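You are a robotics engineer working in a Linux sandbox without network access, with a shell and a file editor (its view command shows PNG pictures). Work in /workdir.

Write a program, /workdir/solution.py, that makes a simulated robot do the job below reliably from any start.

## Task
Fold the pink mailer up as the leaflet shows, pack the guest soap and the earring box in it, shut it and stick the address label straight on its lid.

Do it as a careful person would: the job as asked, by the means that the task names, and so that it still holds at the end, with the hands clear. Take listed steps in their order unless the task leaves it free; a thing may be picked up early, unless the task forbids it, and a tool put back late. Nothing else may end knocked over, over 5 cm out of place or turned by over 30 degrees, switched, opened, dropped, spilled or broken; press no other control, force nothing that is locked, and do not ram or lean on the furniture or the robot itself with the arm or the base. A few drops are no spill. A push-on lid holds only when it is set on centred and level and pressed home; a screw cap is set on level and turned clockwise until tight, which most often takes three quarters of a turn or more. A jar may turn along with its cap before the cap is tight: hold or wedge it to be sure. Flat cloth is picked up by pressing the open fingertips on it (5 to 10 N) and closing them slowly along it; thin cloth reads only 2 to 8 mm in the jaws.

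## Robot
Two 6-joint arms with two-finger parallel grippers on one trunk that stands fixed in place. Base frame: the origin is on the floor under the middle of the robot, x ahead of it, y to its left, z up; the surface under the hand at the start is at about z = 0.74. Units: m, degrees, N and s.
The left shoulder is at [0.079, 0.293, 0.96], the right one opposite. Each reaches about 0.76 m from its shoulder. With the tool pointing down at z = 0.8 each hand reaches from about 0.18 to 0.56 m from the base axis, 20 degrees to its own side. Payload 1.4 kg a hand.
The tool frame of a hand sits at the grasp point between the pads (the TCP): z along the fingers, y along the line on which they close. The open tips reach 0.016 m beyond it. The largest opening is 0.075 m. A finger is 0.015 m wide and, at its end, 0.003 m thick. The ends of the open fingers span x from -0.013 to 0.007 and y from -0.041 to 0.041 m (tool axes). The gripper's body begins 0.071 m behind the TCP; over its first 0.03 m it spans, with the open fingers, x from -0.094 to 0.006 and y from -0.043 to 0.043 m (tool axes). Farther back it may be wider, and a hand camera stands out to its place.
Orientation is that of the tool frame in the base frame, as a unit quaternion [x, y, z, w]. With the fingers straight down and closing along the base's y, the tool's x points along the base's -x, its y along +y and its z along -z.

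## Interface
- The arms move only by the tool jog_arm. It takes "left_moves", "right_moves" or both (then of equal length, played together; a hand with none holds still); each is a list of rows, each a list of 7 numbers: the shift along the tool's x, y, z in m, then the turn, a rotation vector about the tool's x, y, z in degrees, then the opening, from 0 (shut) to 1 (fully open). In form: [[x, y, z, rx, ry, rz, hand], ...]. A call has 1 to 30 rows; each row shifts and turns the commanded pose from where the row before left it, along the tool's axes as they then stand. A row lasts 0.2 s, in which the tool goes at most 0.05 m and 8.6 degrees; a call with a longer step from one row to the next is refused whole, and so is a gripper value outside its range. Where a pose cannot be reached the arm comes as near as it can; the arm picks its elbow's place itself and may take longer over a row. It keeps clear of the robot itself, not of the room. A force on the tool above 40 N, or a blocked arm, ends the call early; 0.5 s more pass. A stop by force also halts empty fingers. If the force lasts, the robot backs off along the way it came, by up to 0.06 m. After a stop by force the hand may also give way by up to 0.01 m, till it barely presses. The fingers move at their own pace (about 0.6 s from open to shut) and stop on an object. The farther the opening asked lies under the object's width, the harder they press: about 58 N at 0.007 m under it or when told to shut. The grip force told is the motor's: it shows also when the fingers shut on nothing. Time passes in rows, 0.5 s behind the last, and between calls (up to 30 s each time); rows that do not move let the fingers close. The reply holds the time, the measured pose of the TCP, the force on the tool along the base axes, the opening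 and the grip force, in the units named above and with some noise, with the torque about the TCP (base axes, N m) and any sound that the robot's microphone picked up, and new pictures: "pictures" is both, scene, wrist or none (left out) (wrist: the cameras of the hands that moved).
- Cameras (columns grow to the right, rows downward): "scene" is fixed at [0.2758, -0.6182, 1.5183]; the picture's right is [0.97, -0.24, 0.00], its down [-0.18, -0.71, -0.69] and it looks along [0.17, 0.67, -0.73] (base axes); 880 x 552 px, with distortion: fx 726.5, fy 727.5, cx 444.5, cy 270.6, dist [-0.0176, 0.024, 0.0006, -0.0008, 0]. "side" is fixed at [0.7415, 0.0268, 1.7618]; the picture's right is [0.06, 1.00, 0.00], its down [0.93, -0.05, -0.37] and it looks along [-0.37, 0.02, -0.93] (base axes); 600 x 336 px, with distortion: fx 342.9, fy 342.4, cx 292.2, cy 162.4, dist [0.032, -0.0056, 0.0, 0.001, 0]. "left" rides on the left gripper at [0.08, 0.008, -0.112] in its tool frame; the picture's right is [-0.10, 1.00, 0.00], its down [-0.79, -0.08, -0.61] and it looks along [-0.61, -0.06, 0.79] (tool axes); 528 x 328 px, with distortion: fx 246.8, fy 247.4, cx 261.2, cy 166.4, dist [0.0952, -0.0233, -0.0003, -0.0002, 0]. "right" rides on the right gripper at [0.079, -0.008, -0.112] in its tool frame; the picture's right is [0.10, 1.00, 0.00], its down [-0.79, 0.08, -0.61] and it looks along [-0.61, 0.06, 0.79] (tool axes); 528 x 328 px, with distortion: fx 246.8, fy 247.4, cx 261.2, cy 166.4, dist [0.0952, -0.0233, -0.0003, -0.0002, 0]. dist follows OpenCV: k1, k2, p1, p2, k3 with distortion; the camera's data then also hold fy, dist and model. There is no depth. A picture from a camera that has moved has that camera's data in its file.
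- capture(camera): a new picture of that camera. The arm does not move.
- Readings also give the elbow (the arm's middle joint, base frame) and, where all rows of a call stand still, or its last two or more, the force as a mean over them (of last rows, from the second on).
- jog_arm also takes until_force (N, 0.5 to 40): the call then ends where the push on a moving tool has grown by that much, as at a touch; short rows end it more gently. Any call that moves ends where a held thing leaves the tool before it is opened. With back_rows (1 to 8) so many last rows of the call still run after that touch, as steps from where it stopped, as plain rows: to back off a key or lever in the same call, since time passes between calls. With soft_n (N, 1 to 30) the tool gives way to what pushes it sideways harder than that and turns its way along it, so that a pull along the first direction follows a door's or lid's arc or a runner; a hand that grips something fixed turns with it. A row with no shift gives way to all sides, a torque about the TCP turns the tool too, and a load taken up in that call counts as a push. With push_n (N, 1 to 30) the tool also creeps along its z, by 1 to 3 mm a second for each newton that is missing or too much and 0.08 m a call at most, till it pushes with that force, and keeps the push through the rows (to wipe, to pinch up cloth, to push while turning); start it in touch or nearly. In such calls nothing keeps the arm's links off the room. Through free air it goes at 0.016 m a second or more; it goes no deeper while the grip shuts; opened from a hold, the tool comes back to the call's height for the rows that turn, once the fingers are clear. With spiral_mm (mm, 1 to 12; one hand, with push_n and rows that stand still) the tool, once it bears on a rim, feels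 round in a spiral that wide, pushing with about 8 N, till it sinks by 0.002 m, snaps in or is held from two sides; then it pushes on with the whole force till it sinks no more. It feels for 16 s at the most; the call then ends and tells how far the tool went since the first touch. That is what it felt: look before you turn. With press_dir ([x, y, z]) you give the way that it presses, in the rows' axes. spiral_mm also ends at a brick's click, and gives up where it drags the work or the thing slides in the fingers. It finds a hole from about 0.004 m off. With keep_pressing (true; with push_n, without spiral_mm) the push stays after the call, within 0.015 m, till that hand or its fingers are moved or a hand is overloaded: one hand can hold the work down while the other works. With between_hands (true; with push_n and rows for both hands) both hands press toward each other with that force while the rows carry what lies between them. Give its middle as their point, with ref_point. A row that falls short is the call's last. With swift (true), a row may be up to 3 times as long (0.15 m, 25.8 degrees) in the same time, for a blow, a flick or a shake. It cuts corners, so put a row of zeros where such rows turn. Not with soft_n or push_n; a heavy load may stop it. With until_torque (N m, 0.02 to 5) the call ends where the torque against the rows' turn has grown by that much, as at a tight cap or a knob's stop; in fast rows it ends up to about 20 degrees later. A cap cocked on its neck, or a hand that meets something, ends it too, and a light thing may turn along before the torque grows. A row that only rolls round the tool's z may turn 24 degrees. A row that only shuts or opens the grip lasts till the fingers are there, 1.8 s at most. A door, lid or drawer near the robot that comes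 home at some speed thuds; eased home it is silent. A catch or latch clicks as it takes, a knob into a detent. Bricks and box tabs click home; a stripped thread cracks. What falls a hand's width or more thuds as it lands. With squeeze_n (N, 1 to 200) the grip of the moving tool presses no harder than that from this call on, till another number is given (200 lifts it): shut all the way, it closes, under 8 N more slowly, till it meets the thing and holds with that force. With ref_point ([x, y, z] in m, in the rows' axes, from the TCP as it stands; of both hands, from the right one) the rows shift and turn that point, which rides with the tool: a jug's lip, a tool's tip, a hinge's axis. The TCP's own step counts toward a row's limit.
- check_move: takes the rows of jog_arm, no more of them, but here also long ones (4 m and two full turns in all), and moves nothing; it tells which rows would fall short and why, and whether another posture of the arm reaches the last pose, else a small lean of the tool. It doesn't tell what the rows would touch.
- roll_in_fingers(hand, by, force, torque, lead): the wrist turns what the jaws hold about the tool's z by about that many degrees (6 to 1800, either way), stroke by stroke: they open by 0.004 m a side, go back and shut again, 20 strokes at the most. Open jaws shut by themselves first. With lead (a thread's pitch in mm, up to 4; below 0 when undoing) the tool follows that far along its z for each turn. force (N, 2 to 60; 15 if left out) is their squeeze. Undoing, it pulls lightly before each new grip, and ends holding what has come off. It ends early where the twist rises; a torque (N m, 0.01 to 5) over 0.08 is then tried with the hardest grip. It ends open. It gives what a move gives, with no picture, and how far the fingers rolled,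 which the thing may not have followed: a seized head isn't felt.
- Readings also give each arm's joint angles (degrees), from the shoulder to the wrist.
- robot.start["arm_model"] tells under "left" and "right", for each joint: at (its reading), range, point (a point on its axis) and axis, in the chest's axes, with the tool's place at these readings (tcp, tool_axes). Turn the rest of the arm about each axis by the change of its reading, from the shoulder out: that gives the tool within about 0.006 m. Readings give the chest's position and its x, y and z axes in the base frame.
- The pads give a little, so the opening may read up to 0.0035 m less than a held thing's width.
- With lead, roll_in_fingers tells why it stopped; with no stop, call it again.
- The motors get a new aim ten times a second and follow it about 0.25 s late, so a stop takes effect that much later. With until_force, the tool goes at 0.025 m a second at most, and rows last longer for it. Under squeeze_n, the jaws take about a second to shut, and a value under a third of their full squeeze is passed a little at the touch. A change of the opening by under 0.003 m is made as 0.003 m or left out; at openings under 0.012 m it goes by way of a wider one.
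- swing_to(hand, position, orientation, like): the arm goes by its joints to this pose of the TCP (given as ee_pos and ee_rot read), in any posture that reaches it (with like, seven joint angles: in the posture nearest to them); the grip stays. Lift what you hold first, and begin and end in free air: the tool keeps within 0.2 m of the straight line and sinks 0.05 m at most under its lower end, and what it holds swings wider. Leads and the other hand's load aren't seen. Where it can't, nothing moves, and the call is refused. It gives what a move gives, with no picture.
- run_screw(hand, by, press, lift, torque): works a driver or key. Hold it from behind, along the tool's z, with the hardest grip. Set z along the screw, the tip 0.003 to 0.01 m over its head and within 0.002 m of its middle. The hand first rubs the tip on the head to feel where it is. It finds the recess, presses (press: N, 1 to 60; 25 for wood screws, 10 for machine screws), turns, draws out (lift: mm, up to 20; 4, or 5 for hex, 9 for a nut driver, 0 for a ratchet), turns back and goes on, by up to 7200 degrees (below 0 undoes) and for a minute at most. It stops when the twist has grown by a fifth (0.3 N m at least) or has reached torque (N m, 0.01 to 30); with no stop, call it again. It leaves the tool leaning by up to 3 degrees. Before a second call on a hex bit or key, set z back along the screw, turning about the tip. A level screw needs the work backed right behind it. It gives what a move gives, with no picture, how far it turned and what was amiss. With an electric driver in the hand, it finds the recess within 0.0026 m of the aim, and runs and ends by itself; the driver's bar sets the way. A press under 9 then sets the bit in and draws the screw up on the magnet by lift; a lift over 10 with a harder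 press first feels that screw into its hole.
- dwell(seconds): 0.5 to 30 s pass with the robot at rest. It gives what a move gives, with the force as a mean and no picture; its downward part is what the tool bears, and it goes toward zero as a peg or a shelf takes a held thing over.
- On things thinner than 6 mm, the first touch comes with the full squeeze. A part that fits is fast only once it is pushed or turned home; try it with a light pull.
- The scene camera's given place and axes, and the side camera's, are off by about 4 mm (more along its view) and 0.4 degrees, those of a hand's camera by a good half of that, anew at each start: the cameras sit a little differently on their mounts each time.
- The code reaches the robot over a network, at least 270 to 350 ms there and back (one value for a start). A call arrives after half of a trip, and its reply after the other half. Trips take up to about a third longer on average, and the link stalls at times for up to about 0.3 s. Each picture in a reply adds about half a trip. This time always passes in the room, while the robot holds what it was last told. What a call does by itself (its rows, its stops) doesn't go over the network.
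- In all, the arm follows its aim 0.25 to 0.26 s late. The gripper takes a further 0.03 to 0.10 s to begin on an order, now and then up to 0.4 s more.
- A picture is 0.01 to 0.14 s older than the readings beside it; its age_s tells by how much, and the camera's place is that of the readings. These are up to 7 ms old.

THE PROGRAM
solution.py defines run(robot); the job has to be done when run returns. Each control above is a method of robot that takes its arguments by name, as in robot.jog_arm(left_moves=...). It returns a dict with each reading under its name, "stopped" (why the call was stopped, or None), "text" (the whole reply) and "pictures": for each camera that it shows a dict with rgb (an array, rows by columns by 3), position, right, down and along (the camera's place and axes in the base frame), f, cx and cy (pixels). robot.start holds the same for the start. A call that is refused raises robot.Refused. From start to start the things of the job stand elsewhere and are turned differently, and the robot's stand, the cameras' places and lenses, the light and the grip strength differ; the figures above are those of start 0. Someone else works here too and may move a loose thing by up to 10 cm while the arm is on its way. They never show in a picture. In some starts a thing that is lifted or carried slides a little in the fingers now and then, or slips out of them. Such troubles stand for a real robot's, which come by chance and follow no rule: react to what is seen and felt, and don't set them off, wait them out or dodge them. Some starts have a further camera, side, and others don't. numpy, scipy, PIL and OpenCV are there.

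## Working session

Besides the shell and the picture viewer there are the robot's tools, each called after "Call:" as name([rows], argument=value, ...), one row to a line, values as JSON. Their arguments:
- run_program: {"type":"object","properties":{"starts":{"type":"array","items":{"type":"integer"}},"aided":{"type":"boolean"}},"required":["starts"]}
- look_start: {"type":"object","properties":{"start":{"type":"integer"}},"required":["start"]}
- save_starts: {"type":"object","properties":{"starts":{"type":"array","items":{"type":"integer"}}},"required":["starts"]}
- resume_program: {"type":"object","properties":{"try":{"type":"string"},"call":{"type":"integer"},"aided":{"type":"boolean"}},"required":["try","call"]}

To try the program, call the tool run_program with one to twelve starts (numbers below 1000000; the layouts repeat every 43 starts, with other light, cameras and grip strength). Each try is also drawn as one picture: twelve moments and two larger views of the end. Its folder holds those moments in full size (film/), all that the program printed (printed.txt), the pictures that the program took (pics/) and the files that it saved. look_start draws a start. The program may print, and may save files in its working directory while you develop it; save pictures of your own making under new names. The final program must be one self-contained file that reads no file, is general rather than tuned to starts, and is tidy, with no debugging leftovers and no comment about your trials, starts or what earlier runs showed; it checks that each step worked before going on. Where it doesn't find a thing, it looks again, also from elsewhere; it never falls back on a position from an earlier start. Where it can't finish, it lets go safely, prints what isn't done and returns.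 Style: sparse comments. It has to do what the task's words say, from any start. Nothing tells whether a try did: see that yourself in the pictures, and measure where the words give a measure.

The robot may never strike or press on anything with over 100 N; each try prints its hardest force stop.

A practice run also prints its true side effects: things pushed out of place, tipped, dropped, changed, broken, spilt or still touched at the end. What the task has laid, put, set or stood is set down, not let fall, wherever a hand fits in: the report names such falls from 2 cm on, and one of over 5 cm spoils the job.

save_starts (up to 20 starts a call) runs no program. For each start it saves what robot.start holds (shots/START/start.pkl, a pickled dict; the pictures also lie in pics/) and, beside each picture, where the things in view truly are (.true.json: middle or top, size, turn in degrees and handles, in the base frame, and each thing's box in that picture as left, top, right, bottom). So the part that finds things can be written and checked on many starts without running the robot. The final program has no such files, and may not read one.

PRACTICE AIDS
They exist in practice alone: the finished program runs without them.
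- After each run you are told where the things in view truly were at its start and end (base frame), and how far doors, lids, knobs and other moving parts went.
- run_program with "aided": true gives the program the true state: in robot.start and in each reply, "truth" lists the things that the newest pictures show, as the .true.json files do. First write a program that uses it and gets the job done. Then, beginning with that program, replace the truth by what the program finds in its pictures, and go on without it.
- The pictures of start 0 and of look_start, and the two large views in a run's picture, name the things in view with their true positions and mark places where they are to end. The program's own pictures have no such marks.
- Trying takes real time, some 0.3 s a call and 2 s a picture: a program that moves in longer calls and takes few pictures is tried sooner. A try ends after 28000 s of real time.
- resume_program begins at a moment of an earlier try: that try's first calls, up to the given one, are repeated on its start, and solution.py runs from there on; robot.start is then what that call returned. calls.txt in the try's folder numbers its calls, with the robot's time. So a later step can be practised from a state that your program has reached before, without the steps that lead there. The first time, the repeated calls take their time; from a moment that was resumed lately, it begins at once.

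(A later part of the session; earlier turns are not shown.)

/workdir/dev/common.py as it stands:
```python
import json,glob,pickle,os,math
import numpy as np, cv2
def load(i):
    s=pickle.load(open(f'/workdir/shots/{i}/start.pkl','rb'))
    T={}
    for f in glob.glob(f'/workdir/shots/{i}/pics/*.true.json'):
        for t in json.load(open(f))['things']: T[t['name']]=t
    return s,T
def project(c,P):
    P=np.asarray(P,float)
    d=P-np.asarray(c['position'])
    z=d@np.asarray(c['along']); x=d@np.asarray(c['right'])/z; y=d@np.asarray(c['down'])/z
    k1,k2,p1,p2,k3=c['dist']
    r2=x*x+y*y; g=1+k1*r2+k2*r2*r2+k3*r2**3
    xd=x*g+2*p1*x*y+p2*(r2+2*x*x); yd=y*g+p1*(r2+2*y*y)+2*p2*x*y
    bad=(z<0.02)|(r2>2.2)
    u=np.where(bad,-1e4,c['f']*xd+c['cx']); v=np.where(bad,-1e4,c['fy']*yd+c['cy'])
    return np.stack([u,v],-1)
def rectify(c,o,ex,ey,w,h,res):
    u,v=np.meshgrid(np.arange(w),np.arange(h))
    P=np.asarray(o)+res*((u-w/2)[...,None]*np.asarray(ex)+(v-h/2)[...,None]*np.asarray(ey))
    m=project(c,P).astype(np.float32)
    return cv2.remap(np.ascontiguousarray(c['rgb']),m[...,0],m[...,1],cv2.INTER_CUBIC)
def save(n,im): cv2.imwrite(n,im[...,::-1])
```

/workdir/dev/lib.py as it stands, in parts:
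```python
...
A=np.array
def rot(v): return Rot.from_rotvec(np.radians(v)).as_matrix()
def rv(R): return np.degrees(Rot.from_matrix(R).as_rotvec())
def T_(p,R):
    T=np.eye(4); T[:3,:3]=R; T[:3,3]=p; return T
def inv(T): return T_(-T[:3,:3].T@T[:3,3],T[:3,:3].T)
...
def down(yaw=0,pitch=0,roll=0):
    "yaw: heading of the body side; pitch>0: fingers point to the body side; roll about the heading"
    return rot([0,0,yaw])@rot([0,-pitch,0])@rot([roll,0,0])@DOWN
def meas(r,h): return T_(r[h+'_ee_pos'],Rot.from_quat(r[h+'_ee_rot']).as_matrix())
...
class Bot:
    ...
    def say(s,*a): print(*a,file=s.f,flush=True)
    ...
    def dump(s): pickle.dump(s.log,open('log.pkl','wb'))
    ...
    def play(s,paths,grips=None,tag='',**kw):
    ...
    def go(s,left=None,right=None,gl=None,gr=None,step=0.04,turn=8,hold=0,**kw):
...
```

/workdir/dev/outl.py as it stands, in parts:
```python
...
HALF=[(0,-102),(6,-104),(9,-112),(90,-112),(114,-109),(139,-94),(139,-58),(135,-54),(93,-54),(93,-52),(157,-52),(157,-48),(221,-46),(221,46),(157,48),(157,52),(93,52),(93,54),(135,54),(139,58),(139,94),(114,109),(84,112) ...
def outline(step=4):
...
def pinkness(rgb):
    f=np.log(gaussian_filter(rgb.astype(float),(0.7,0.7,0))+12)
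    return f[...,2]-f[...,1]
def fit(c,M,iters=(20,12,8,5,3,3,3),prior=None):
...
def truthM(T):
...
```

View /workdir/out/a.png

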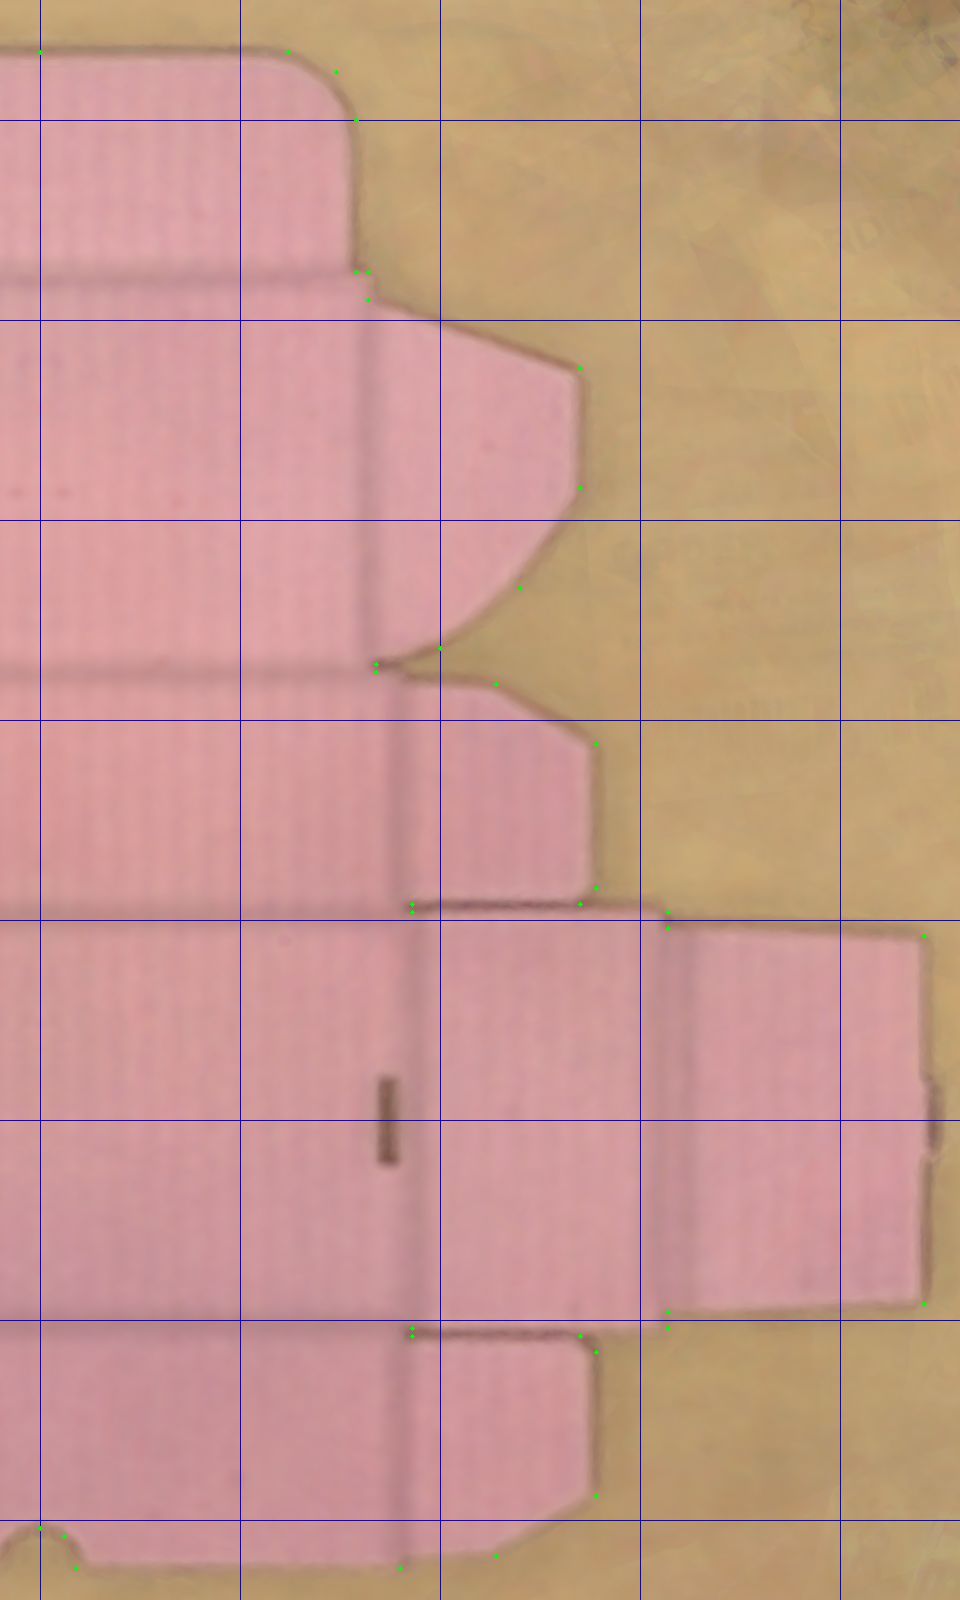

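```bash
cd /workdir && cat > dev/wfit.py <<'E'
import sys; sys.path.insert(0,'/workdir/dev')
from outl import *
def camT(c): return T_(c['position'],Rot.from_matrix(np.stack([c['right'],c['down'],c['along']],1)).as_matrix())
def coarse(c,M0):
    P,N=outline(); pk=gaussian_filter(pinkness(c['rgb']),1.5); br=c['rgb'].astype(float).mean(2); C=camT(c); best=[]
    for a in np.arange(-8,8.1,1.5):
      for b in np.arange(-8,8.1,1.5):
        for g in (-4,0,4):
          piv=C@T_([0,0,0.1],np.eye(3))
          M=piv@T_([0,0,0],rot([a,b,g]))@inv(piv)@M0
          for dx in (-.01,0,.01):
            for dy in (-.01,0,.01):
              if abs(a)>0.6 or abs(b)>0.6: continue
              pass
          u=project(c,(P-0.005*N)@M[:3,:3].T+M[:3,3]); v=project(c,(P+0.005*N)@M[:3,:3].T+M[:3,3])
          f=lambda im,u: map_coordinates(im,[u[:,1],u[:,0]],order=0,cval=np.nan)
          d=np.nan_to_num(np.clip(f(pk,u)-f(pk,v),-.4,.4))*(f(br,u)>70)*(f(br,v)>60)
          best.append((d.sum(),M))
    return max(best,key=lambda t:t[0])[1]
if __name__=='__main__':
  out=[]
  for run,st in (('006_start20',20),('006_start4',4)):
    L=pickle.load(open(f'runs/{run}/log.pkl','rb')); s,T=load(st); M0=truthM(T); ims=[]
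    for r in L:
        if r['tag'] not in H: continue
        h=r['tag']; c=r['pictures'][h]
        M,ok,res=fit(c,coarse(c,M0),(14,10,8,5,3,3,3))
        E=M0@inv(M); Tm=meas(r,h); Tt=E@Tm; D=inv(Tm)@Tt
        print(h,ok.sum(),np.median(abs(res[ok])).round(2),'dp',np.round((Tt[:3,3]-Tm[:3,3])*1000,1),'tool',np.round(D[:3,3]*1000,1),'rot',np.round(rv(D[:3,:3]),1),r[h+'_joint angles'])
        out.append((st,h,r[h+'_joint angles'],Tm,Tt,ok.sum(),np.median(abs(res[ok])),r['cmd'][h]))
        im=c['rgb'].copy(); P,N=outline()
        for u,o in zip(project(c,P@M[:3,:3].T+M[:3,3]),ok): cv2.circle(im,(int(round(u[0])),int(round(u[1]))),1,(0,255,0) if o else (255,0,0),-1)
        ims.append(im)
    save(f'out/a{st}.png',np.vstack([np.hstack(ims[i*3:i*3+3]) for i in (0,1,8,9)]))
  pickle.dump(out,open('out/wfit.pkl','wb'))
E
python3 dev/wfit.py | awk 'NR%2==0'
```

```text
left 190 0.34 dp [0.3 6.8 0.3] tool [-2.8  6.2 -0.3] rot [-1.4  2.2  3.4] [29.5, 33.2, 0.0, 94.6, 57.0, 87.8, 51.0]
left 148 0.18 dp [ 4.4  5.5 -2.8] tool [3.8 4.4 4.9] rot [1.2 2.4 3.5] [49.1, 45.4, 0.0, 69.2, 68.3, 107.8, -29.0]
left 194 0.38 dp [-1.9  7.2 -1.6] tool [-0.5  7.2  2.4] rot [-1.8  1.   3. ] [37.8, 60.2, 0.0, 37.8, 84.5, 96.8, 58.3]
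left 160 0.22 dp [ 1.1  8.3 -4.2] tool [1.6 7.  6.1] rot [-2.   2.2  3.4] [51.4, 69.3, 0.0, 28.5, 83.9, 108.7, 39.8]
left 129 0.14 dp [ 5.   6.1 -2.6] tool [3.9 3.2 6.5] rot [1.1 2.  4.6] [51.9, 49.9, 0.0, 78.3, 44.1, 127.5, -27.2]
left 101 0.23 dp [  4.4   8.8 -11.1] tool [10.5  0.8 10.4] rot [0.8 2.9 4.1] [56.8, 55.9, 0.0, 58.9, 37.0, 116.1, -20.6]
left 49 0.12 dp [ 2.   9.3 -1.8] tool [-4.7  7.3  4.2] rot [-2.3  1.1  3.9] [53.8, 35.6, 0.0, 106.0, 28.5, 120.8, 81.5]
left 49 0.07 dp [ 0.7  6.3 -2.3] tool [-0.9  6.6  0.9] rot [-5.   1.4  0.9] [51.9, 46.9, 0.0, 81.5, 40.2, 84.0, 55.0]
left 131 0.21 dp [ 3.   7.6 -3. ] tool [-5.4  4.4  5.1] rot [-2.9  0.4  3.5] [50.6, 50.6, 0.0, 73.2, 56.9, 108.8, 85.2]
left 152 0.43 dp [ 0.4  4.4 -2.5] tool [-0.7  4.8  1.2] rot [-2.7  2.4  1.6] [38.2, 41.8, 0.0, 87.3, 40.6, 78.4, 42.4]
left 94 0.27 dp [  0.8  20.3 -11. ] tool [19.6  1.7 12.1] rot [2.3 5.4 3.4] [58.8, 77.1, 0.0, 17.7, 83.3, 99.3, -23.7]
right 101 0.14 dp [-0.4  5.1 -9.3] tool [-2.8  8.6  5.5] rot [-0.8 -0.7  0.2] [46.7, 39.9, 0.0, 88.0, 64.2, 118.6, 17.9]
right 209 0.24 dp [-1.2  2.8 -3.5] tool [-3.   2.7  2.3] rot [-0.2 -3.  -0.4] [39.2, 27.1, 0.0, 93.7, 60.0, 109.0, -35.9]
right 143 0.3 dp [ 0.8  4.4 -0.4] tool [-4.4 -0.4  0.7] rot [ 1.  -3.  -1.7] [31.8, 11.0, 0.0, 108.7, 59.5, 85.7, -52.9]
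right 156 0.18 dp [-2.7  3.1 -6.4] tool [-0.8  6.8  3.3] rot [-2.2 -1.6 -0. ] [60.8, 36.9, 0.0, 93.7, 61.7, 119.0, 16.5]
right 59 0.15 dp [-5.1 12.  -6.8] tool [-12.4  -8.    0.4] rot [ 1.1 -0.8 -0.1] [55.8, 40.8, 0.0, 82.9, 82.2, 103.2, -83.4]
right 187 0.41 dp [0.  3.  0.4] tool [-0.2  2.9 -0.5] rot [-2.8 -1.5 -1.8] [34.6, 31.1, 0.0, 93.1, 69.3, 84.2, 28.6]
right 120 0.22 dp [-4.7  1.6  2.4] tool [ 3.4  1.4 -4.1] rot [-2.9 -0.9 -1.3] [36.0, 15.6, 0.0, 110.8, 36.6, 105.1, 34.5]
right 43 0.15 dp [-5.8  1.  -4.1] tool [5.4 3.7 3. ] rot [-2.8 -3.7  0.8] [32.3, 43.1, 0.0, 81.5, 67.4, 113.1, 24.2]
right 68 0.28 dp [ 0.5 10.3  5.7] tool [-6.5 -7.3 -6.6] rot [ 3.6  3.7 -1.6] [46.9, 41.6, 0.0, 90.6, 60.7, 84.5, -97.7]
right 145 0.19 dp [ 1.3  2.5 -2.6] tool [-3.2  1.2  1.8] rot [-1.9 -2.4 -1.5] [30.2, 54.5, 0.0, 71.2, 73.7, 85.4, -3.8]
right 101 0.42 dp [ 0.4 -0.3 -1.5] tool [-0.2 -0.2  1.6] rot [-2.1 -2.6 -1. ] [28.0, 46.3, 0.0, 78.9, 56.8, 99.8, 2.2]
left 191 0.29 dp [-2.7 -3.7  1. ] tool [ 3.9 -2.4 -0.8] rot [-0.  -2.1 -0.3] [25.8, 37.9, 0.0, 87.0, 60.2, 88.0, 47.5]
left 198 0.26 dp [-1.  -1.8  1.8] tool [-1.2 -0.8 -2.4] rot [-1.9  0.1 -1.7] [45.3, 48.0, 0.0, 64.6, 69.3, 108.4, -32.8]
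left 211 0.33 dp [-3.6 -6.3 -0.9] tool [ 6.2 -3.8 -0.1] rot [ 0.7 -2.5 -1.1] [36.3, 61.5, 0.0, 34.4, 86.9, 98.2, 65.4]
left 139 0.21 dp [-3.2 -7.  -0.8] tool [ 0.1 -7.5 -1.8] rot [-0.8 -2.4 -1.1] [52.8, 74.2, 0.0, 19.5, 85.8, 112.2, 29.3]
left 124 0.18 dp [-4.9 -2.3  4.5] tool [-1.  -0.8 -6.9] rot [-1.9  0.1 -1.3] [52.1, 51.4, 0.0, 77.9, 32.9, 128.5, -41.6]
left 60 0.14 dp [-5.  -0.4 -2.5] tool [ 0.5 -5.5 -1.1] rot [-2.8  0.3 -1.1] [57.8, 56.3, 0.0, 61.9, 27.8, 114.5, -32.3]
left 27 0.12 dp [-5.9 -5.3 19.3] tool [ -5.   -5.2 -19.5] rot [-2.1  5.3  0.2] [51.2, 37.2, 0.0, 106.7, 16.5, 120.4, 65.0]
left 29 0.24 dp [ 1.9  1.7 -7.2] tool [-1.   3.5  6.7] rot [ 2.7 -3.1  0.1] [51.9, 50.8, 0.0, 76.8, 40.8, 84.9, 43.4]
left 133 0.26 dp [-3.4 -4.8 -0.3] tool [ 4.8 -3.  -1.6] rot [ 0.3 -2.  -1.2] [50.5, 53.7, 0.0, 69.7, 51.9, 111.1, 73.2]
left 133 0.29 dp [-4.8 -5.7 -2.1] tool [ 4.1 -5.7  3.4] rot [-1.5 -2.1 -1. ] [38.5, 50.2, 0.0, 73.2, 46.8, 78.7, 31.0]
left 92 0.24 dp [ 0.2 -3.5 -1.2] tool [-3.6  0.5  0.8] rot [-2.5  0.4 -1.4] [60.2, 78.2, 0.0, 17.7, 84.9, 102.6, -37.2]
right 84 0.12 dp [-1.1  2.5 -6.9] tool [-0.5  6.   4.3] rot [-0.6 -1.2  1.3] [44.3, 42.1, 0.0, 83.9, 69.8, 118.9, 23.4]
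right 199 0.2 dp [-3.5  1.3 -5.8] tool [-1.1  5.2  4.5] rot [ 0.9 -1.3  1.2] [37.3, 28.0, 0.0, 91.4, 63.9, 110.4, -30.9]
right 187 0.23 dp [-4.   1.5 -2.3] tool [-0.9  4.   2.5] rot [ 1.3 -0.5  0.1] [29.3, 9.9, 0.0, 108.7, 61.4, 86.6, -53.9]
right 163 0.24 dp [-2.4  0.9 -7.2] tool [0.5 5.8 4.9] rot [-0.3 -1.6  1.1] [59.2, 35.1, 0.0, 96.3, 61.5, 119.5, 16.4]
right 58 0.22 dp [ 5.4 -6.2 -2.3] tool [ 7.  -0.2  4.7] rot [ 1.  -3.1  0.4] [54.0, 38.6, 0.0, 85.3, 82.9, 104.0, -83.6]
right 136 0.2 dp [ 2.1  3.8 -4.2] tool [-3.3  3.8  3.3] rot [-1.1 -1.2 -0.2] [32.4, 29.8, 0.0, 94.4, 70.2, 85.4, 28.4]
right 131 0.27 dp [-1.   3.4 -2.1] tool [1.8 3.5 1.3] rot [-1.7 -1.2  0.1] [33.9, 14.0, 0.0, 111.9, 37.4, 105.7, 33.3]
right 79 0.12 dp [-0.1  2.1 -7.8] tool [-0.5  5.3  6. ] rot [-2.1 -1.9  1.1] [29.9, 41.5, 0.0, 83.7, 67.1, 114.2, 23.5]
right 52 0.15 dp [ 2.4 -3.6 -1.7] tool [4.3 1.1 1.6] rot [0.4 1.  0.8] [44.9, 40.0, 0.0, 93.8, 60.3, 85.6, -98.6]
right 105 0.14 dp [-2.   3.3 -5.8] tool [-2.1  3.4  5.7] rot [ 0.2 -2.5  0.4] [28.0, 52.7, 0.0, 74.1, 73.1, 86.8, -4.5]
right 60 0.1 dp [ 0.7  2.9 -3. ] tool [-2.   2.8  2.4] rot [-0.3 -0.4  0.1] [25.8, 44.6, 0.0, 81.3, 56.7, 100.9, 1.0]
```

View /workdir/out/a20.png

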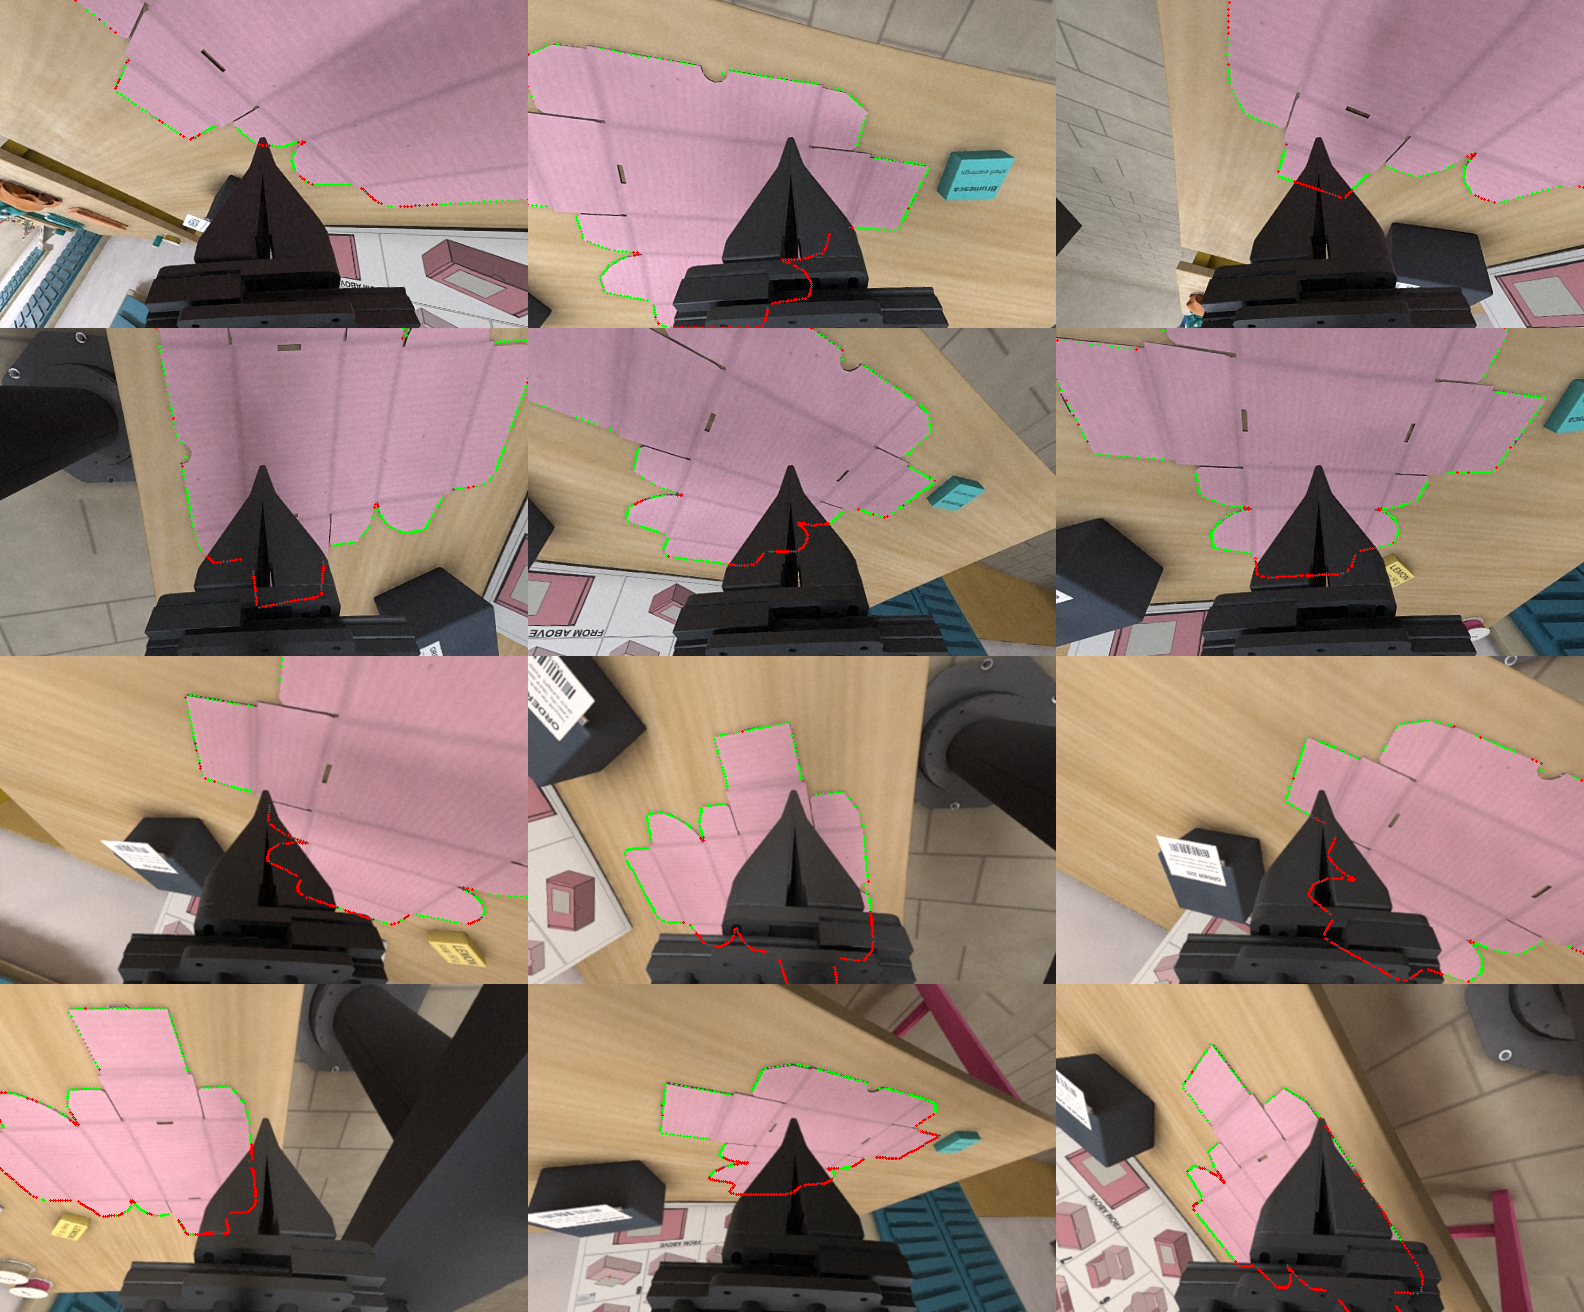

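```bash
cd /workdir && cat > dev/kin.py <<'E'
from lib import *
J=[0,1,3,4,5,6]
class Kin:
    def __init__(s,m,chest=(0,0,0.96)):
        s.at=A(m['at'])[J]; s.pt=A(m['point'])[J]+chest; s.ax=A(m['axis'])[J]; s.ax/=np.linalg.norm(s.ax,axis=1)[:,None]
        s.T0=T_(A(m['tcp'])+chest,Rot.from_matrix(A(m['tool_axes']).T).as_matrix()); s.rng=A(m['range'])[J]
    def fk(s,q,full=False):
        T=np.eye(4);P=[];X=[]
        for i in range(6):
            P.append(T[:3,:3]@s.pt[i]+T[:3,3]);X.append(T[:3,:3]@s.ax[i])
            R=rot(s.ax[i]*(q[i]-s.at[i])); T=T@T_(s.pt[i]-R@s.pt[i],R)
        return (T@s.T0,A(P),A(X)) if full else T@s.T0
    def ik(s,T,q0=None):
        q=A(s.at if q0 is None else q0,float)
        for it in range(60):
            C,P,X=s.fk(q,True); e=np.r_[T[:3,3]-C[:3,3],0.2*np.radians(rv(T[:3,:3]@C[:3,:3].T))]
            if np.linalg.norm(e)<1e-5: break
            Jm=np.c_[np.cross(X,C[:3,3]-P),0.2*X].T
            dq=np.degrees(np.linalg.solve(Jm.T@Jm+1e-5*np.eye(6),Jm.T@e)); dq*=min(1,20/abs(dq).max())
            q=np.clip(q+dq,s.rng[:,0],s.rng[:,1])
        return q,np.linalg.norm(e)
    def grav(s,q):
        C,P,X=s.fk(q,True); com=[P[0],(P[1]+P[2])/2,(P[2]+P[3])/2,P[4],P[5],C[:3,3]+C[:3,:3]@[-0.04,0,-0.08]]; m=[0.1,1.2,0.9,0.45,0.4,0.7]
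        return A([sum(X[i]@np.cross(com[k]-P[i],[0,0,-9.81*m[k]]) for k in range(i,6)) for i in range(6)])
E
cat > dev/kfit.py <<'E'
import sys; sys.path.insert(0,'/workdir/dev')
from common import *
from kin import *
from scipy.optimize import least_squares
np.set_printoptions(suppress=True,linewidth=200)
out=pickle.load(open('out/wfit.pkl','rb'))
for st in (20,4):
  s,T=load(st)
  for h in H:
    K=Kin(s['arm_model'][h]); D=[o for o in out if o[0]==st and o[1]==h]
    qs=A([A(o[2])[J] for o in D]); dq=np.vstack([np.zeros(6),np.diff(qs,axis=0)])
    good=[i for i,o in enumerate(D) if o[5]>115]
    print(st,h,len(good),'fk err',max(np.linalg.norm(K.fk(A(o[2])[J])[:3,3]-o[3][:3,3]) for o in D).round(4))
    G=A([K.grav(q) for q in qs])
    for mode in (0,1,2,3):
        def res(x):
            R=[]
            for i in good:
                q=qs[i]; e=x[:6]+(mode>=1)*x[12:18]*G[i]+(mode==2)*x[18:24]*np.sign(dq[i])+(mode==3)*x[18:24]*(q-qs.mean(0))/50
                Tp=K.fk(q+e)@inv(K.fk(q))@D[i][3]@T_(x[6:9]/1000,rot(x[9:12]))
                d=inv(Tp)@D[i][4]; R+=[*(d[:3,3]*1000),*(rv(d[:3,:3])*2)]
            return np.r_[R,x[:6]/10,x[6:9]/2,x[9:12]/0.2,x[12:]/3]
        f=least_squares(res,np.zeros(24),loss='soft_l1'); r=f.fun[:6*len(good)].reshape(-1,6)
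        print('  ',mode,'rms',np.sqrt((r**2).mean(0)).round(2)/[1,1,1,2,2,2],'off',f.x[:6].round(1),'cam',f.x[6:9].round(1),'k',f.x[12:18].round(2),f.x[18:].round(2))
E
python3 dev/kfit.py
```

```text
20 left 12 fk err 0.0008
   0 rms [1.54  1.58  4.18  1.005 0.44  0.405] off [-0.7  1.8 -2.3  2.5 -0.2 -3.5] cam [ 0.2 -0.8 -0.6] k [0. 0. 0. 0. 0. 0.] [0. 0. 0. 0. 0. 0.]
   1 rms [1.4  1.65 4.83 0.65 0.39 0.36] off [-0.7  2.7 -1.4  3.2 -0.4 -3.4] cam [-0.1 -1.3  0.2] k [-0.   -0.05 -0.36  1.1  -1.53 -0.49] [0. 0. 0. 0. 0. 0.]
   2 rms [1.66  1.56  4.65  0.645 0.375 0.315] off [-0.8  2.4 -2.5  3.  -0.4 -3.4] cam [-0.2 -0.9 -0.1] k [ 0.   -0.02 -0.09  1.17 -1.36 -0.41] [-0.08  0.06  0.22  0.09 -0.01 -0.23]
   3 rms [1.38  1.46  4.96  0.64  0.36  0.345] off [-0.7  0.5 -3.6  3.8 -0.2 -3.4] cam [-0.  -1.1  0.9] k [ 0.    0.17  0.04  0.14 -0.28 -0.31] [-0.18 -0.82  0.31 -0.52  0.49  0.09]
20 right 12 fk err 0.0007
   0 rms [1.73  1.47  2.38  0.28  0.275 0.245] off [-0.3 -1.5  2.8 -3.6 -1.9 -1.7] cam [ 0.1 -0.5 -2.8] k [0. 0. 0. 0. 0. 0.] [0. 0. 0. 0. 0. 0.]
   1 rms [0.98  1.35  1.11  0.375 0.5   0.255] off [-0.3 -4.2  1.9 -3.2 -1.9 -1.8] cam [ 0.1 -0.3 -0.3] k [-0.    0.26  0.15  0.46  1.81  0.06] [0. 0. 0. 0. 0. 0.]
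   2 rms [0.96  1.33  1.02  0.37  0.495 0.225] off [-0.4 -3.9  1.7 -3.2 -1.9 -1.8] cam [ 0.  -0.1 -0.6] k [-0.    0.22  0.22  0.24  1.62  0.11] [-0.    0.05 -0.1  -0.14 -0.05 -0.1 ]
   3 rms [0.66  0.89  1.24  0.33  0.39  0.245] off [-0.3 -0.9  2.2 -3.5 -2.1 -1.8] cam [ 0.  -0.7 -1. ] k [-0.   -0.13  0.19  0.52  0.51  0.13] [ 0.62  0.85 -1.28 -1.02 -0.53 -0.13]
4 left 14 fk err 0.001
   0 rms [1.13  1.34  1.46  0.41  0.315 0.265] off [ 1.1 -0.2  0.8 -1.5  1.9  1.8] cam [ 3.6  1.1 -1.8] k [0. 0. 0. 0. 0. 0.] [0. 0. 0. 0. 0. 0.]
   1 rms [1.06  1.16  1.52  0.385 0.355 0.285] off [ 1.1 -1.5 -1.6 -1.6  1.9  1.9] cam [ 3.2  1.3 -0.3] k [ 0.    0.07  0.58 -0.36  0.64 -0.04] [0. 0. 0. 0. 0. 0.]
   2 rms [1.01  0.74  1.36  0.335 0.33  0.24 ] off [ 1.1 -1.8 -0.8 -1.6  1.9  1.9] cam [ 3.6  1.  -0.2] k [-0.    0.11  0.38 -0.12  0.49  0.1 ] [-0.16 -0.03  0.03  0.05 -0.13 -0.18]
   3 rms [1.01  1.18  1.62  0.335 0.335 0.27 ] off [ 1.2 -0.9 -3.2 -0.9  1.9  1.9] cam [ 3.1  1.5 -0.2] k [-0.    0.02  0.87 -1.53  0.09 -0.07] [-0.1  -0.11 -0.3  -1.12 -0.46 -0.03]
4 right 10 fk err 0.0006
   0 rms [1.43  1.06  1.83  0.435 0.38  0.27 ] off [ 0.  -1.1  2.2 -2.8 -0.   0.2] cam [0.3 3.1 0.1] k [0. 0. 0. 0. 0. 0.] [0. 0. 0. 0. 0. 0.]
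   1 rms [1.07  1.01  1.04  0.485 0.525 0.245] off [ 0.  -2.7  1.8 -2.6 -0.1  0.2] cam [0.3 3.1 1.5] k [-0.    0.16  0.09  0.29  0.36 -0.02] [0. 0. 0. 0. 0. 0.]
   2 rms [1.11  0.57  1.05  0.525 0.5   0.17 ] off [ 0.1 -2.5  1.9 -2.6 -0.2  0.2] cam [0.2 2.8 1.6] k [ 0.    0.13  0.07 -0.07 -0.02  0.06] [ 0.01  0.05 -0.06 -0.26 -0.12 -0.22]
   3 rms [0.64  0.84  1.32  0.46  0.475 0.175] off [-0.   1.2  1.7 -3.1 -0.2  0.2] cam [ 0.3  3.1 -0.1] k [-0.   -0.29  0.19  0.28 -0.33 -0.06] [-0.17  1.35 -0.98 -0.58 -0.25 -0.24]
```

```bash
cd /workdir
cat > dev/exp.py <<'E'
import sys; sys.path.insert(0,'/workdir/dev')
from kin import *
import common, glob
np.set_printoptions(suppress=True,linewidth=200,precision=1)
OFF={20:{'left':[-0.7,1.8,-2.3,2.5,-0.2,-3.5],'right':[-0.3,-1.5,2.8,-3.6,-1.9,-1.7]}}
TIP=A([-0.002,0,0.016])
class X(Bot):
    def __init__(s,robot,start,resume=None):
        super().__init__(robot)
        st,T=common.load(start)
        s.K={h:Kin(st['arm_model'][h]) for h in H}; s.off={h:A(OFF[start][h]) for h in H}; s.T=T; s.base=0
        if resume:
            L=pickle.load(open(glob.glob(f'/workdir/runs/{resume[0]}*/log.pkl')[0],'rb'))
            e=[e for e in L if e['n']==resume[1]][0]; s.cmd=e['cmd']; s.grip=e['grip']; s.n=resume[1]; s.T=e['T']
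        s.upd(s.r)
    def upd(s,r):
        s.T=dict(s.T); s.fresh=set()
        for t in r.get('truth',[]): s.T[t['name']]=t; s.fresh.add(t['name'])
        m=s.T['pink mailer']; s.M=T_([*m['centre'][:2],0.74],rot([0,0,m['yaw']]))
    def note(s,r,tag=''):
        super().note(r,tag); s.upd(r); s.log[-1].update(n=s.n,T=s.T,M=s.M)
        s.say(s.n,tag,*[f"{h[0]} {s.tip(h)} F{s.M[:3,:3].T@A(r.get(h+'_mean force',r[h+'_contact_force']))} w{r[h+'_width']*1000:.1f}" for h in H],s.angles() if r.get('pictures') else '')
    def angles(s):
        m=s.T['pink mailer']
        return f"M{m['centre']} {m['yaw']} t{m['tilt']} "+' '.join(''.join(w[0] for w in n.split()[2:])+f"={s.T[n]['now']:.0f}" for n in sorted(s.fresh) if 'now' in s.T[n] and abs(s.T[n]['now'])>0.5)
    def q(s,h): return A(s.r[h+'_joint angles'])[J]
    def true(s,h):
        K=s.K[h];q=s.q(h); return K.fk(q+s.off[h])@inv(K.fk(q))@meas(s.r,h)
    def tip(s,h):
        T=inv(s.M)@s.true(h); return (T[:3,3]+T[:3,:3]@TIP)*1000
    def P(s,h,p,yaw=0,pitch=0,roll=0,tip=TIP,M=None):
        "tip at p (mm, mailer frame); yaw 0: body toward the lid"
        M=s.M if M is None else M
        R=M[:3,:3]@down(yaw+90,pitch,roll); T=T_(M[:3,3]+M[:3,:3]@(A(p)/1000)-R@tip,R)
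        K=s.K[h]; q,e=K.ik(T,s.q(h))
        if e>1e-3: s.say('UNREACH',h,p,yaw,pitch,roll,round(e,4),q)
        return K.fk(q-s.off[h])
    def look(s,tag='look'):
        return s.play({h:[s.cmd[h]] for h in H},tag=tag,pictures='both')
    def shift(s,h,d,M=None):
        M=s.M if M is None else M
        return T_(s.cmd[h][:3,3]+M[:3,:3]@(A(d)/1000),s.cmd[h][:3,:3])
E
cat > dev/sheet.py <<'E'
import sys,glob,pickle; sys.path.insert(0,'/workdir/dev')
from common import *
# sheet.py run cams [calls]
run=sorted(glob.glob(f'/workdir/runs/{sys.argv[1]}*'))[0]; L=pickle.load(open(run+'/log.pkl','rb'))
cams=[{'s':'scene','l':'left','r':'right','d':'side'}[c] for c in sys.argv[2]]
sel=eval(sys.argv[3]) if len(sys.argv)>3 else None
ims=[]
for r in L:
    if sel is not None and r['n'] not in sel: continue
    for c in cams:
        if c not in r.get('pictures',{}): continue
        p=r['pictures'][c]; im=p['rgb']
        if c in('scene','side'):
            u,v=project(p,r['M'][:3,3]+[0,0,0.05]).astype(int); d=np.linalg.norm(p['position']-r['M'][:3,3]); w=int(0.22*p['f']/d); hh=int(w*328/528)
            im=cv2.copyMakeBorder(im,400,400,400,400,0)[v+400-hh:v+400+hh,u+400-w:u+400+w]
        im=cv2.resize(im,(440,273),interpolation=cv2.INTER_AREA if im.shape[1]>440 else cv2.INTER_CUBIC)
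        cv2.putText(im,f"{r['n']} {c[0]} {r['tag']}",(5,16),0,0.5,(255,255,0),1); ims.append(im)
W=3 if len(cams)==3 or len(ims)<7 else 4
ims+=[ims[0]*0]*(-len(ims)%W)
save('/workdir/out/a.png',np.vstack([np.hstack(ims[i:i+W]) for i in range(0,len(ims),W)]))
E
cat > solution.py <<'E'
import sys; sys.path.insert(0,'/workdir/dev')
from exp import *
def run(robot):
    b=X(robot,20); P=b.P
    L=lambda p,**k:P('left',p,**{**dict(yaw=0,pitch=15,roll=-20),**k})
    R=lambda p,**k:P('right',p,**{**dict(yaw=0,pitch=0,roll=20),**k})
    b.go(left=L([-60,-125,120]),right=R([60,20,120]),gl=0,gr=0)
    b.go(left=L([-60,-125,15]),right=R([60,20,15]),pictures='both',tag='hover')
    b.go(right=R([60,20,-10]),until_force=6,step=0.004,tag='touch')
    b.go(right=b.shift('right',[0,0,-4]),hold=2,tag='press')
    b.go(left=L([-60,-125,-10]),until_force=4,step=0.003,tag='touch')
    b.go(left=b.shift('left',[0,0,0]),hold=2,tag='rest',pictures='both')
    for k in range(4):
        b.go(left=b.shift('left',[0,4,0]),step=0.002,tag='push',pictures='both')
    for k in range(4):
        b.go(left=b.shift('left',[0,1,4]),step=0.002,tag='lift',pictures='both')
    b.dump()
E
```

```text
(no output)
```

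Call:
run_program(starts=[20], aided=true)

```text
start 20: the program ran to its end; ended at 25 s after 14 calls; force stops 0; side effects: order mailer is still touched; picture: runs/007_start20/film.png
truly, at the start (base frame, m): pink mailer middle [0.438, 0.045, 0.741], turned -86.0 degrees; guest soap middle [0.679, 0.22, 0.749], turned 51.0 degrees; pink mailer inside top [0.442, 0.046, 0.743], turned -86.0 degrees; earring box middle [0.375, 0.306, 0.749], turned -77.0 degrees; address label middle [0.61, -0.24, 0.815], turned -64.0 degrees; pink mailer right front ear middle [0.365, -0.073, 0.741], turned to -0.0 degrees (shut 90.0, open 0.0); pink mailer front wall middle [0.356, 0.04, 0.741], turned to 0.0 degrees (shut 90.0, open 0.0); pink mailer left front ear middle [0.349, 0.152, 0.741], turned to -0.0 degrees (shut 90.0, open 0.0); pink mailer left inner wall middle [0.424, 0.236, 0.741], turned to -0.0 degrees (shut 90.0, open 0.0); pink mailer left wall top middle [0.426, 0.203, 0.741], turned to -0.0 degrees (shut 90.0, open 0.0); pink mailer left outer wall middle [0.429, 0.169, 0.741], turned to -0.0 degrees (shut 90.0, open 0.0); pink mailer right outer wall middle [0.446, -0.078, 0.741], turned to -0.0 degrees (shut 90.0, open 0.0); pink mailer right wall top middle [0.449, -0.112, 0.741], turned to -0.0 degrees (shut 90.0, open 0.0); pink mailer right inner wall middle [0.451, -0.145, 0.741], turned to -0.0 degrees (shut 90.0, open 0.0); pink mailer left back ear middle [0.51, 0.163, 0.741], turned to 0.0 degrees (shut 90.0, open 0.0); pink mailer right back ear middle [0.526, -0.061, 0.741], turned to 0.0 degrees (shut 90.0, open 0.0)
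truly, at the end (base frame, m): pink mailer middle [0.438, 0.046, 0.741], turned -86.0 degrees; guest soap middle [0.679, 0.22, 0.749], turned 51.0 degrees; pink mailer inside top [0.442, 0.046, 0.743], turned -86.0 degrees; earring box middle [0.375, 0.306, 0.749], turned -77.0 degrees; address label middle [0.61, -0.24, 0.815], turned -64.0 degrees; pink mailer right outer wall middle [0.446, -0.078, 0.742], turned to 0.0 degrees (shut 90.0, open 0.0); pink mailer left front ear middle [0.35, 0.152, 0.742], turned to 0.0 degrees (shut 90.0, open 0.0); pink mailer front wall middle [0.356, 0.04, 0.742], turned to 0.0 degrees (shut 90.0, open 0.0); pink mailer right back ear middle [0.526, -0.061, 0.742], turned to 0.0 degrees (shut 90.0, open 0.0); pink mailer right wall top middle [0.449, -0.112, 0.742], turned to -0.0 degrees (shut 90.0, open 0.0); pink mailer back wall middle [0.52, 0.051, 0.741], turned to -0.0 degrees (shut 90.0, open 0.0); pink mailer right front ear middle [0.365, -0.072, 0.742], turned to 0.0 degrees (shut 90.0, open 0.0); pink mailer right inner wall middle [0.451, -0.145, 0.742], turned to -0.0 degrees (shut 90.0, open 0.0); pink mailer left outer wall middle [0.429, 0.169, 0.742], turned to 0.0 degrees (shut 90.0, open 0.0); pink mailer left wall top middle [0.427, 0.203, 0.742], turned to -0.0 degrees (shut 90.0, open 0.0); pink mailer right lid wing middle [0.607, -0.047, 0.742], turned to 0.0 degrees (shut 90.0, open 0.0)
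truly, parts that move: pink mailer right front ear turns from 90 (shut) to 0 (open) degrees: -0 at the start, -0 to -0 on the way, 0 at the end; pink mailer front wall turns from 90 (shut) to 0 (open) degrees: 0 at the start, 0 to 0 on the way, 0 at the end; pink mailer left front ear turns from 90 (shut) to 0 (open) degrees: -0 at the start, -0 to -0 on the way, 0 at the end; pink mailer left inner wall turns from 90 (shut) to 0 (open) degrees: -0 at the start, -0 to -0 on the way, -0 at the end; pink mailer left wall top turns from 90 (shut) to 0 (open) degrees: -0 at the start, -0 to -0 on the way, -0 at the end; pink mailer left outer wall turns from 90 (shut) to 0 (open) degrees: -0 at the start, -0 to -0 on the way, 0 at the end; pink mailer right outer wall turns from 90 (shut) to 0 (open) degrees: -0 at the start, -0 to -0 on the way, 0 at the end; pink mailer right wall top turns from 90 (shut) to 0 (open) degrees: -0 at the start, -0 to -0 on the way, -0 at the end
```

```bash
cd /workdir && R=$(ls runs | tail -1); cat runs/$R/log.txt; python3 dev/sheet.py $R sl
```

```text
1  l [ -63.6 -124.6  122.5] F[1.5 1.9 1.1] w0.0 r [ 58.7  22.7 122.4] F[ 3.7 -5.9 -1. ] w0.0 
2 hover l [ -65.9 -129.1   14.1] F[-0.5  1.   1.2] w0.0 r [62.3 15.7 18.3] F[1.  0.  1.4] w0.0 M[0.438, 0.045, 0.741] -86.0 t0 
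STOP touch stopped in row 6 (right hand): the force on the tool changed by as much as was asked; the commanded pose now lies on the row's line, as far along as the tool got
3 touch l [ -61.4 -122.7   15.1] F[-0.6 -0.7  1. ] w0.0 r [60.4 18.3  5.3] F[-2.7  6.7  0.6] w0.0 
4 press l [ -61.4 -122.8   15.1] F[-0.1 -0.3  0.4] w0.0 r [60.1 18.3  4.1] F[ 2.9 -6.5  3.4] w0.0 
STOP touch stopped in row 6 (left hand): the force on the tool changed by as much as was asked; the commanded pose now lies on the row's line, as far along as the tool got
5 touch l [ -63.  -125.9    2.7] F[-0.5  0.7  2.9] w0.0 r [60.3 18.4  4.9] F[ 1.7 -1.8  1.9] w0.0 
6 rest l [ -63.1 -125.     2.9] F[-1.6 -1.5  1.8] w0.0 r [60.3 18.3  5. ] F[ 0.8 -1.5  1.7] w0.0 M[0.438, 0.045, 0.741] -86.0 t0 
7 push l [ -61.2 -120.8    3.6] F[-0.8 -2.7  2.1] w0.0 r [60.3 18.3  5. ] F[ 0.9 -0.6  1. ] w0.0 M[0.438, 0.045, 0.741] -86.0 t0 
8 push l [ -60.7 -114.5    3.5] F[-1.  -2.   1.4] w0.0 r [60.3 18.3  5. ] F[ 1.4 -1.7  0.9] w0.0 M[0.438, 0.045, 0.741] -86.0 t0 
9 push l [ -60.5 -111.2    3.4] F[-1.6 -3.2  2. ] w0.0 r [60.3 18.3  5.1] F[ 0.9 -0.6  0.3] w0.0 M[0.438, 0.045, 0.741] -86.0 t0 
10 push l [ -59.9 -108.     3.5] F[-0.4 -3.6  1.6] w0.0 r [61.2 18.3  5.1] F[0.9 0.2 1.4] w0.0 M[0.438, 0.046, 0.742] -86.0 t0 
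11 lift l [ -60.4 -106.3    5. ] F[ 0.3 -0.3 -3.3] w0.0 r [61.2 18.3  5.1] F[ 1.  -0.9  0.6] w0.0 M[0.438, 0.046, 0.741] -86.0 t0 
12 lift l [ -60.5 -104.8    9.4] F[ 0.6  0.1 -2.8] w0.0 r [61.2 18.3  5.1] F[ 1.7  0.2 -0.2] w0.0 M[0.438, 0.046, 0.741] -86.0 t0 
13 lift l [ -59.7 -102.9   14. ] F[ 0.3  0.6 -3.2] w0.0 r [61.2 18.3  5.1] F[-0.3 -1.1  1.3] w0.0 M[0.438, 0.046, 0.741] -86.0 t0 
14 lift l [ -59.3 -102.5   17.3] F[ 0.9  0.6 -3.6] w0.0 r [61.2 18.3  5.1] F[ 0.8 -0.6  0.5] w0.0 M[0.438, 0.046, 0.741] -86.0 t0 
```

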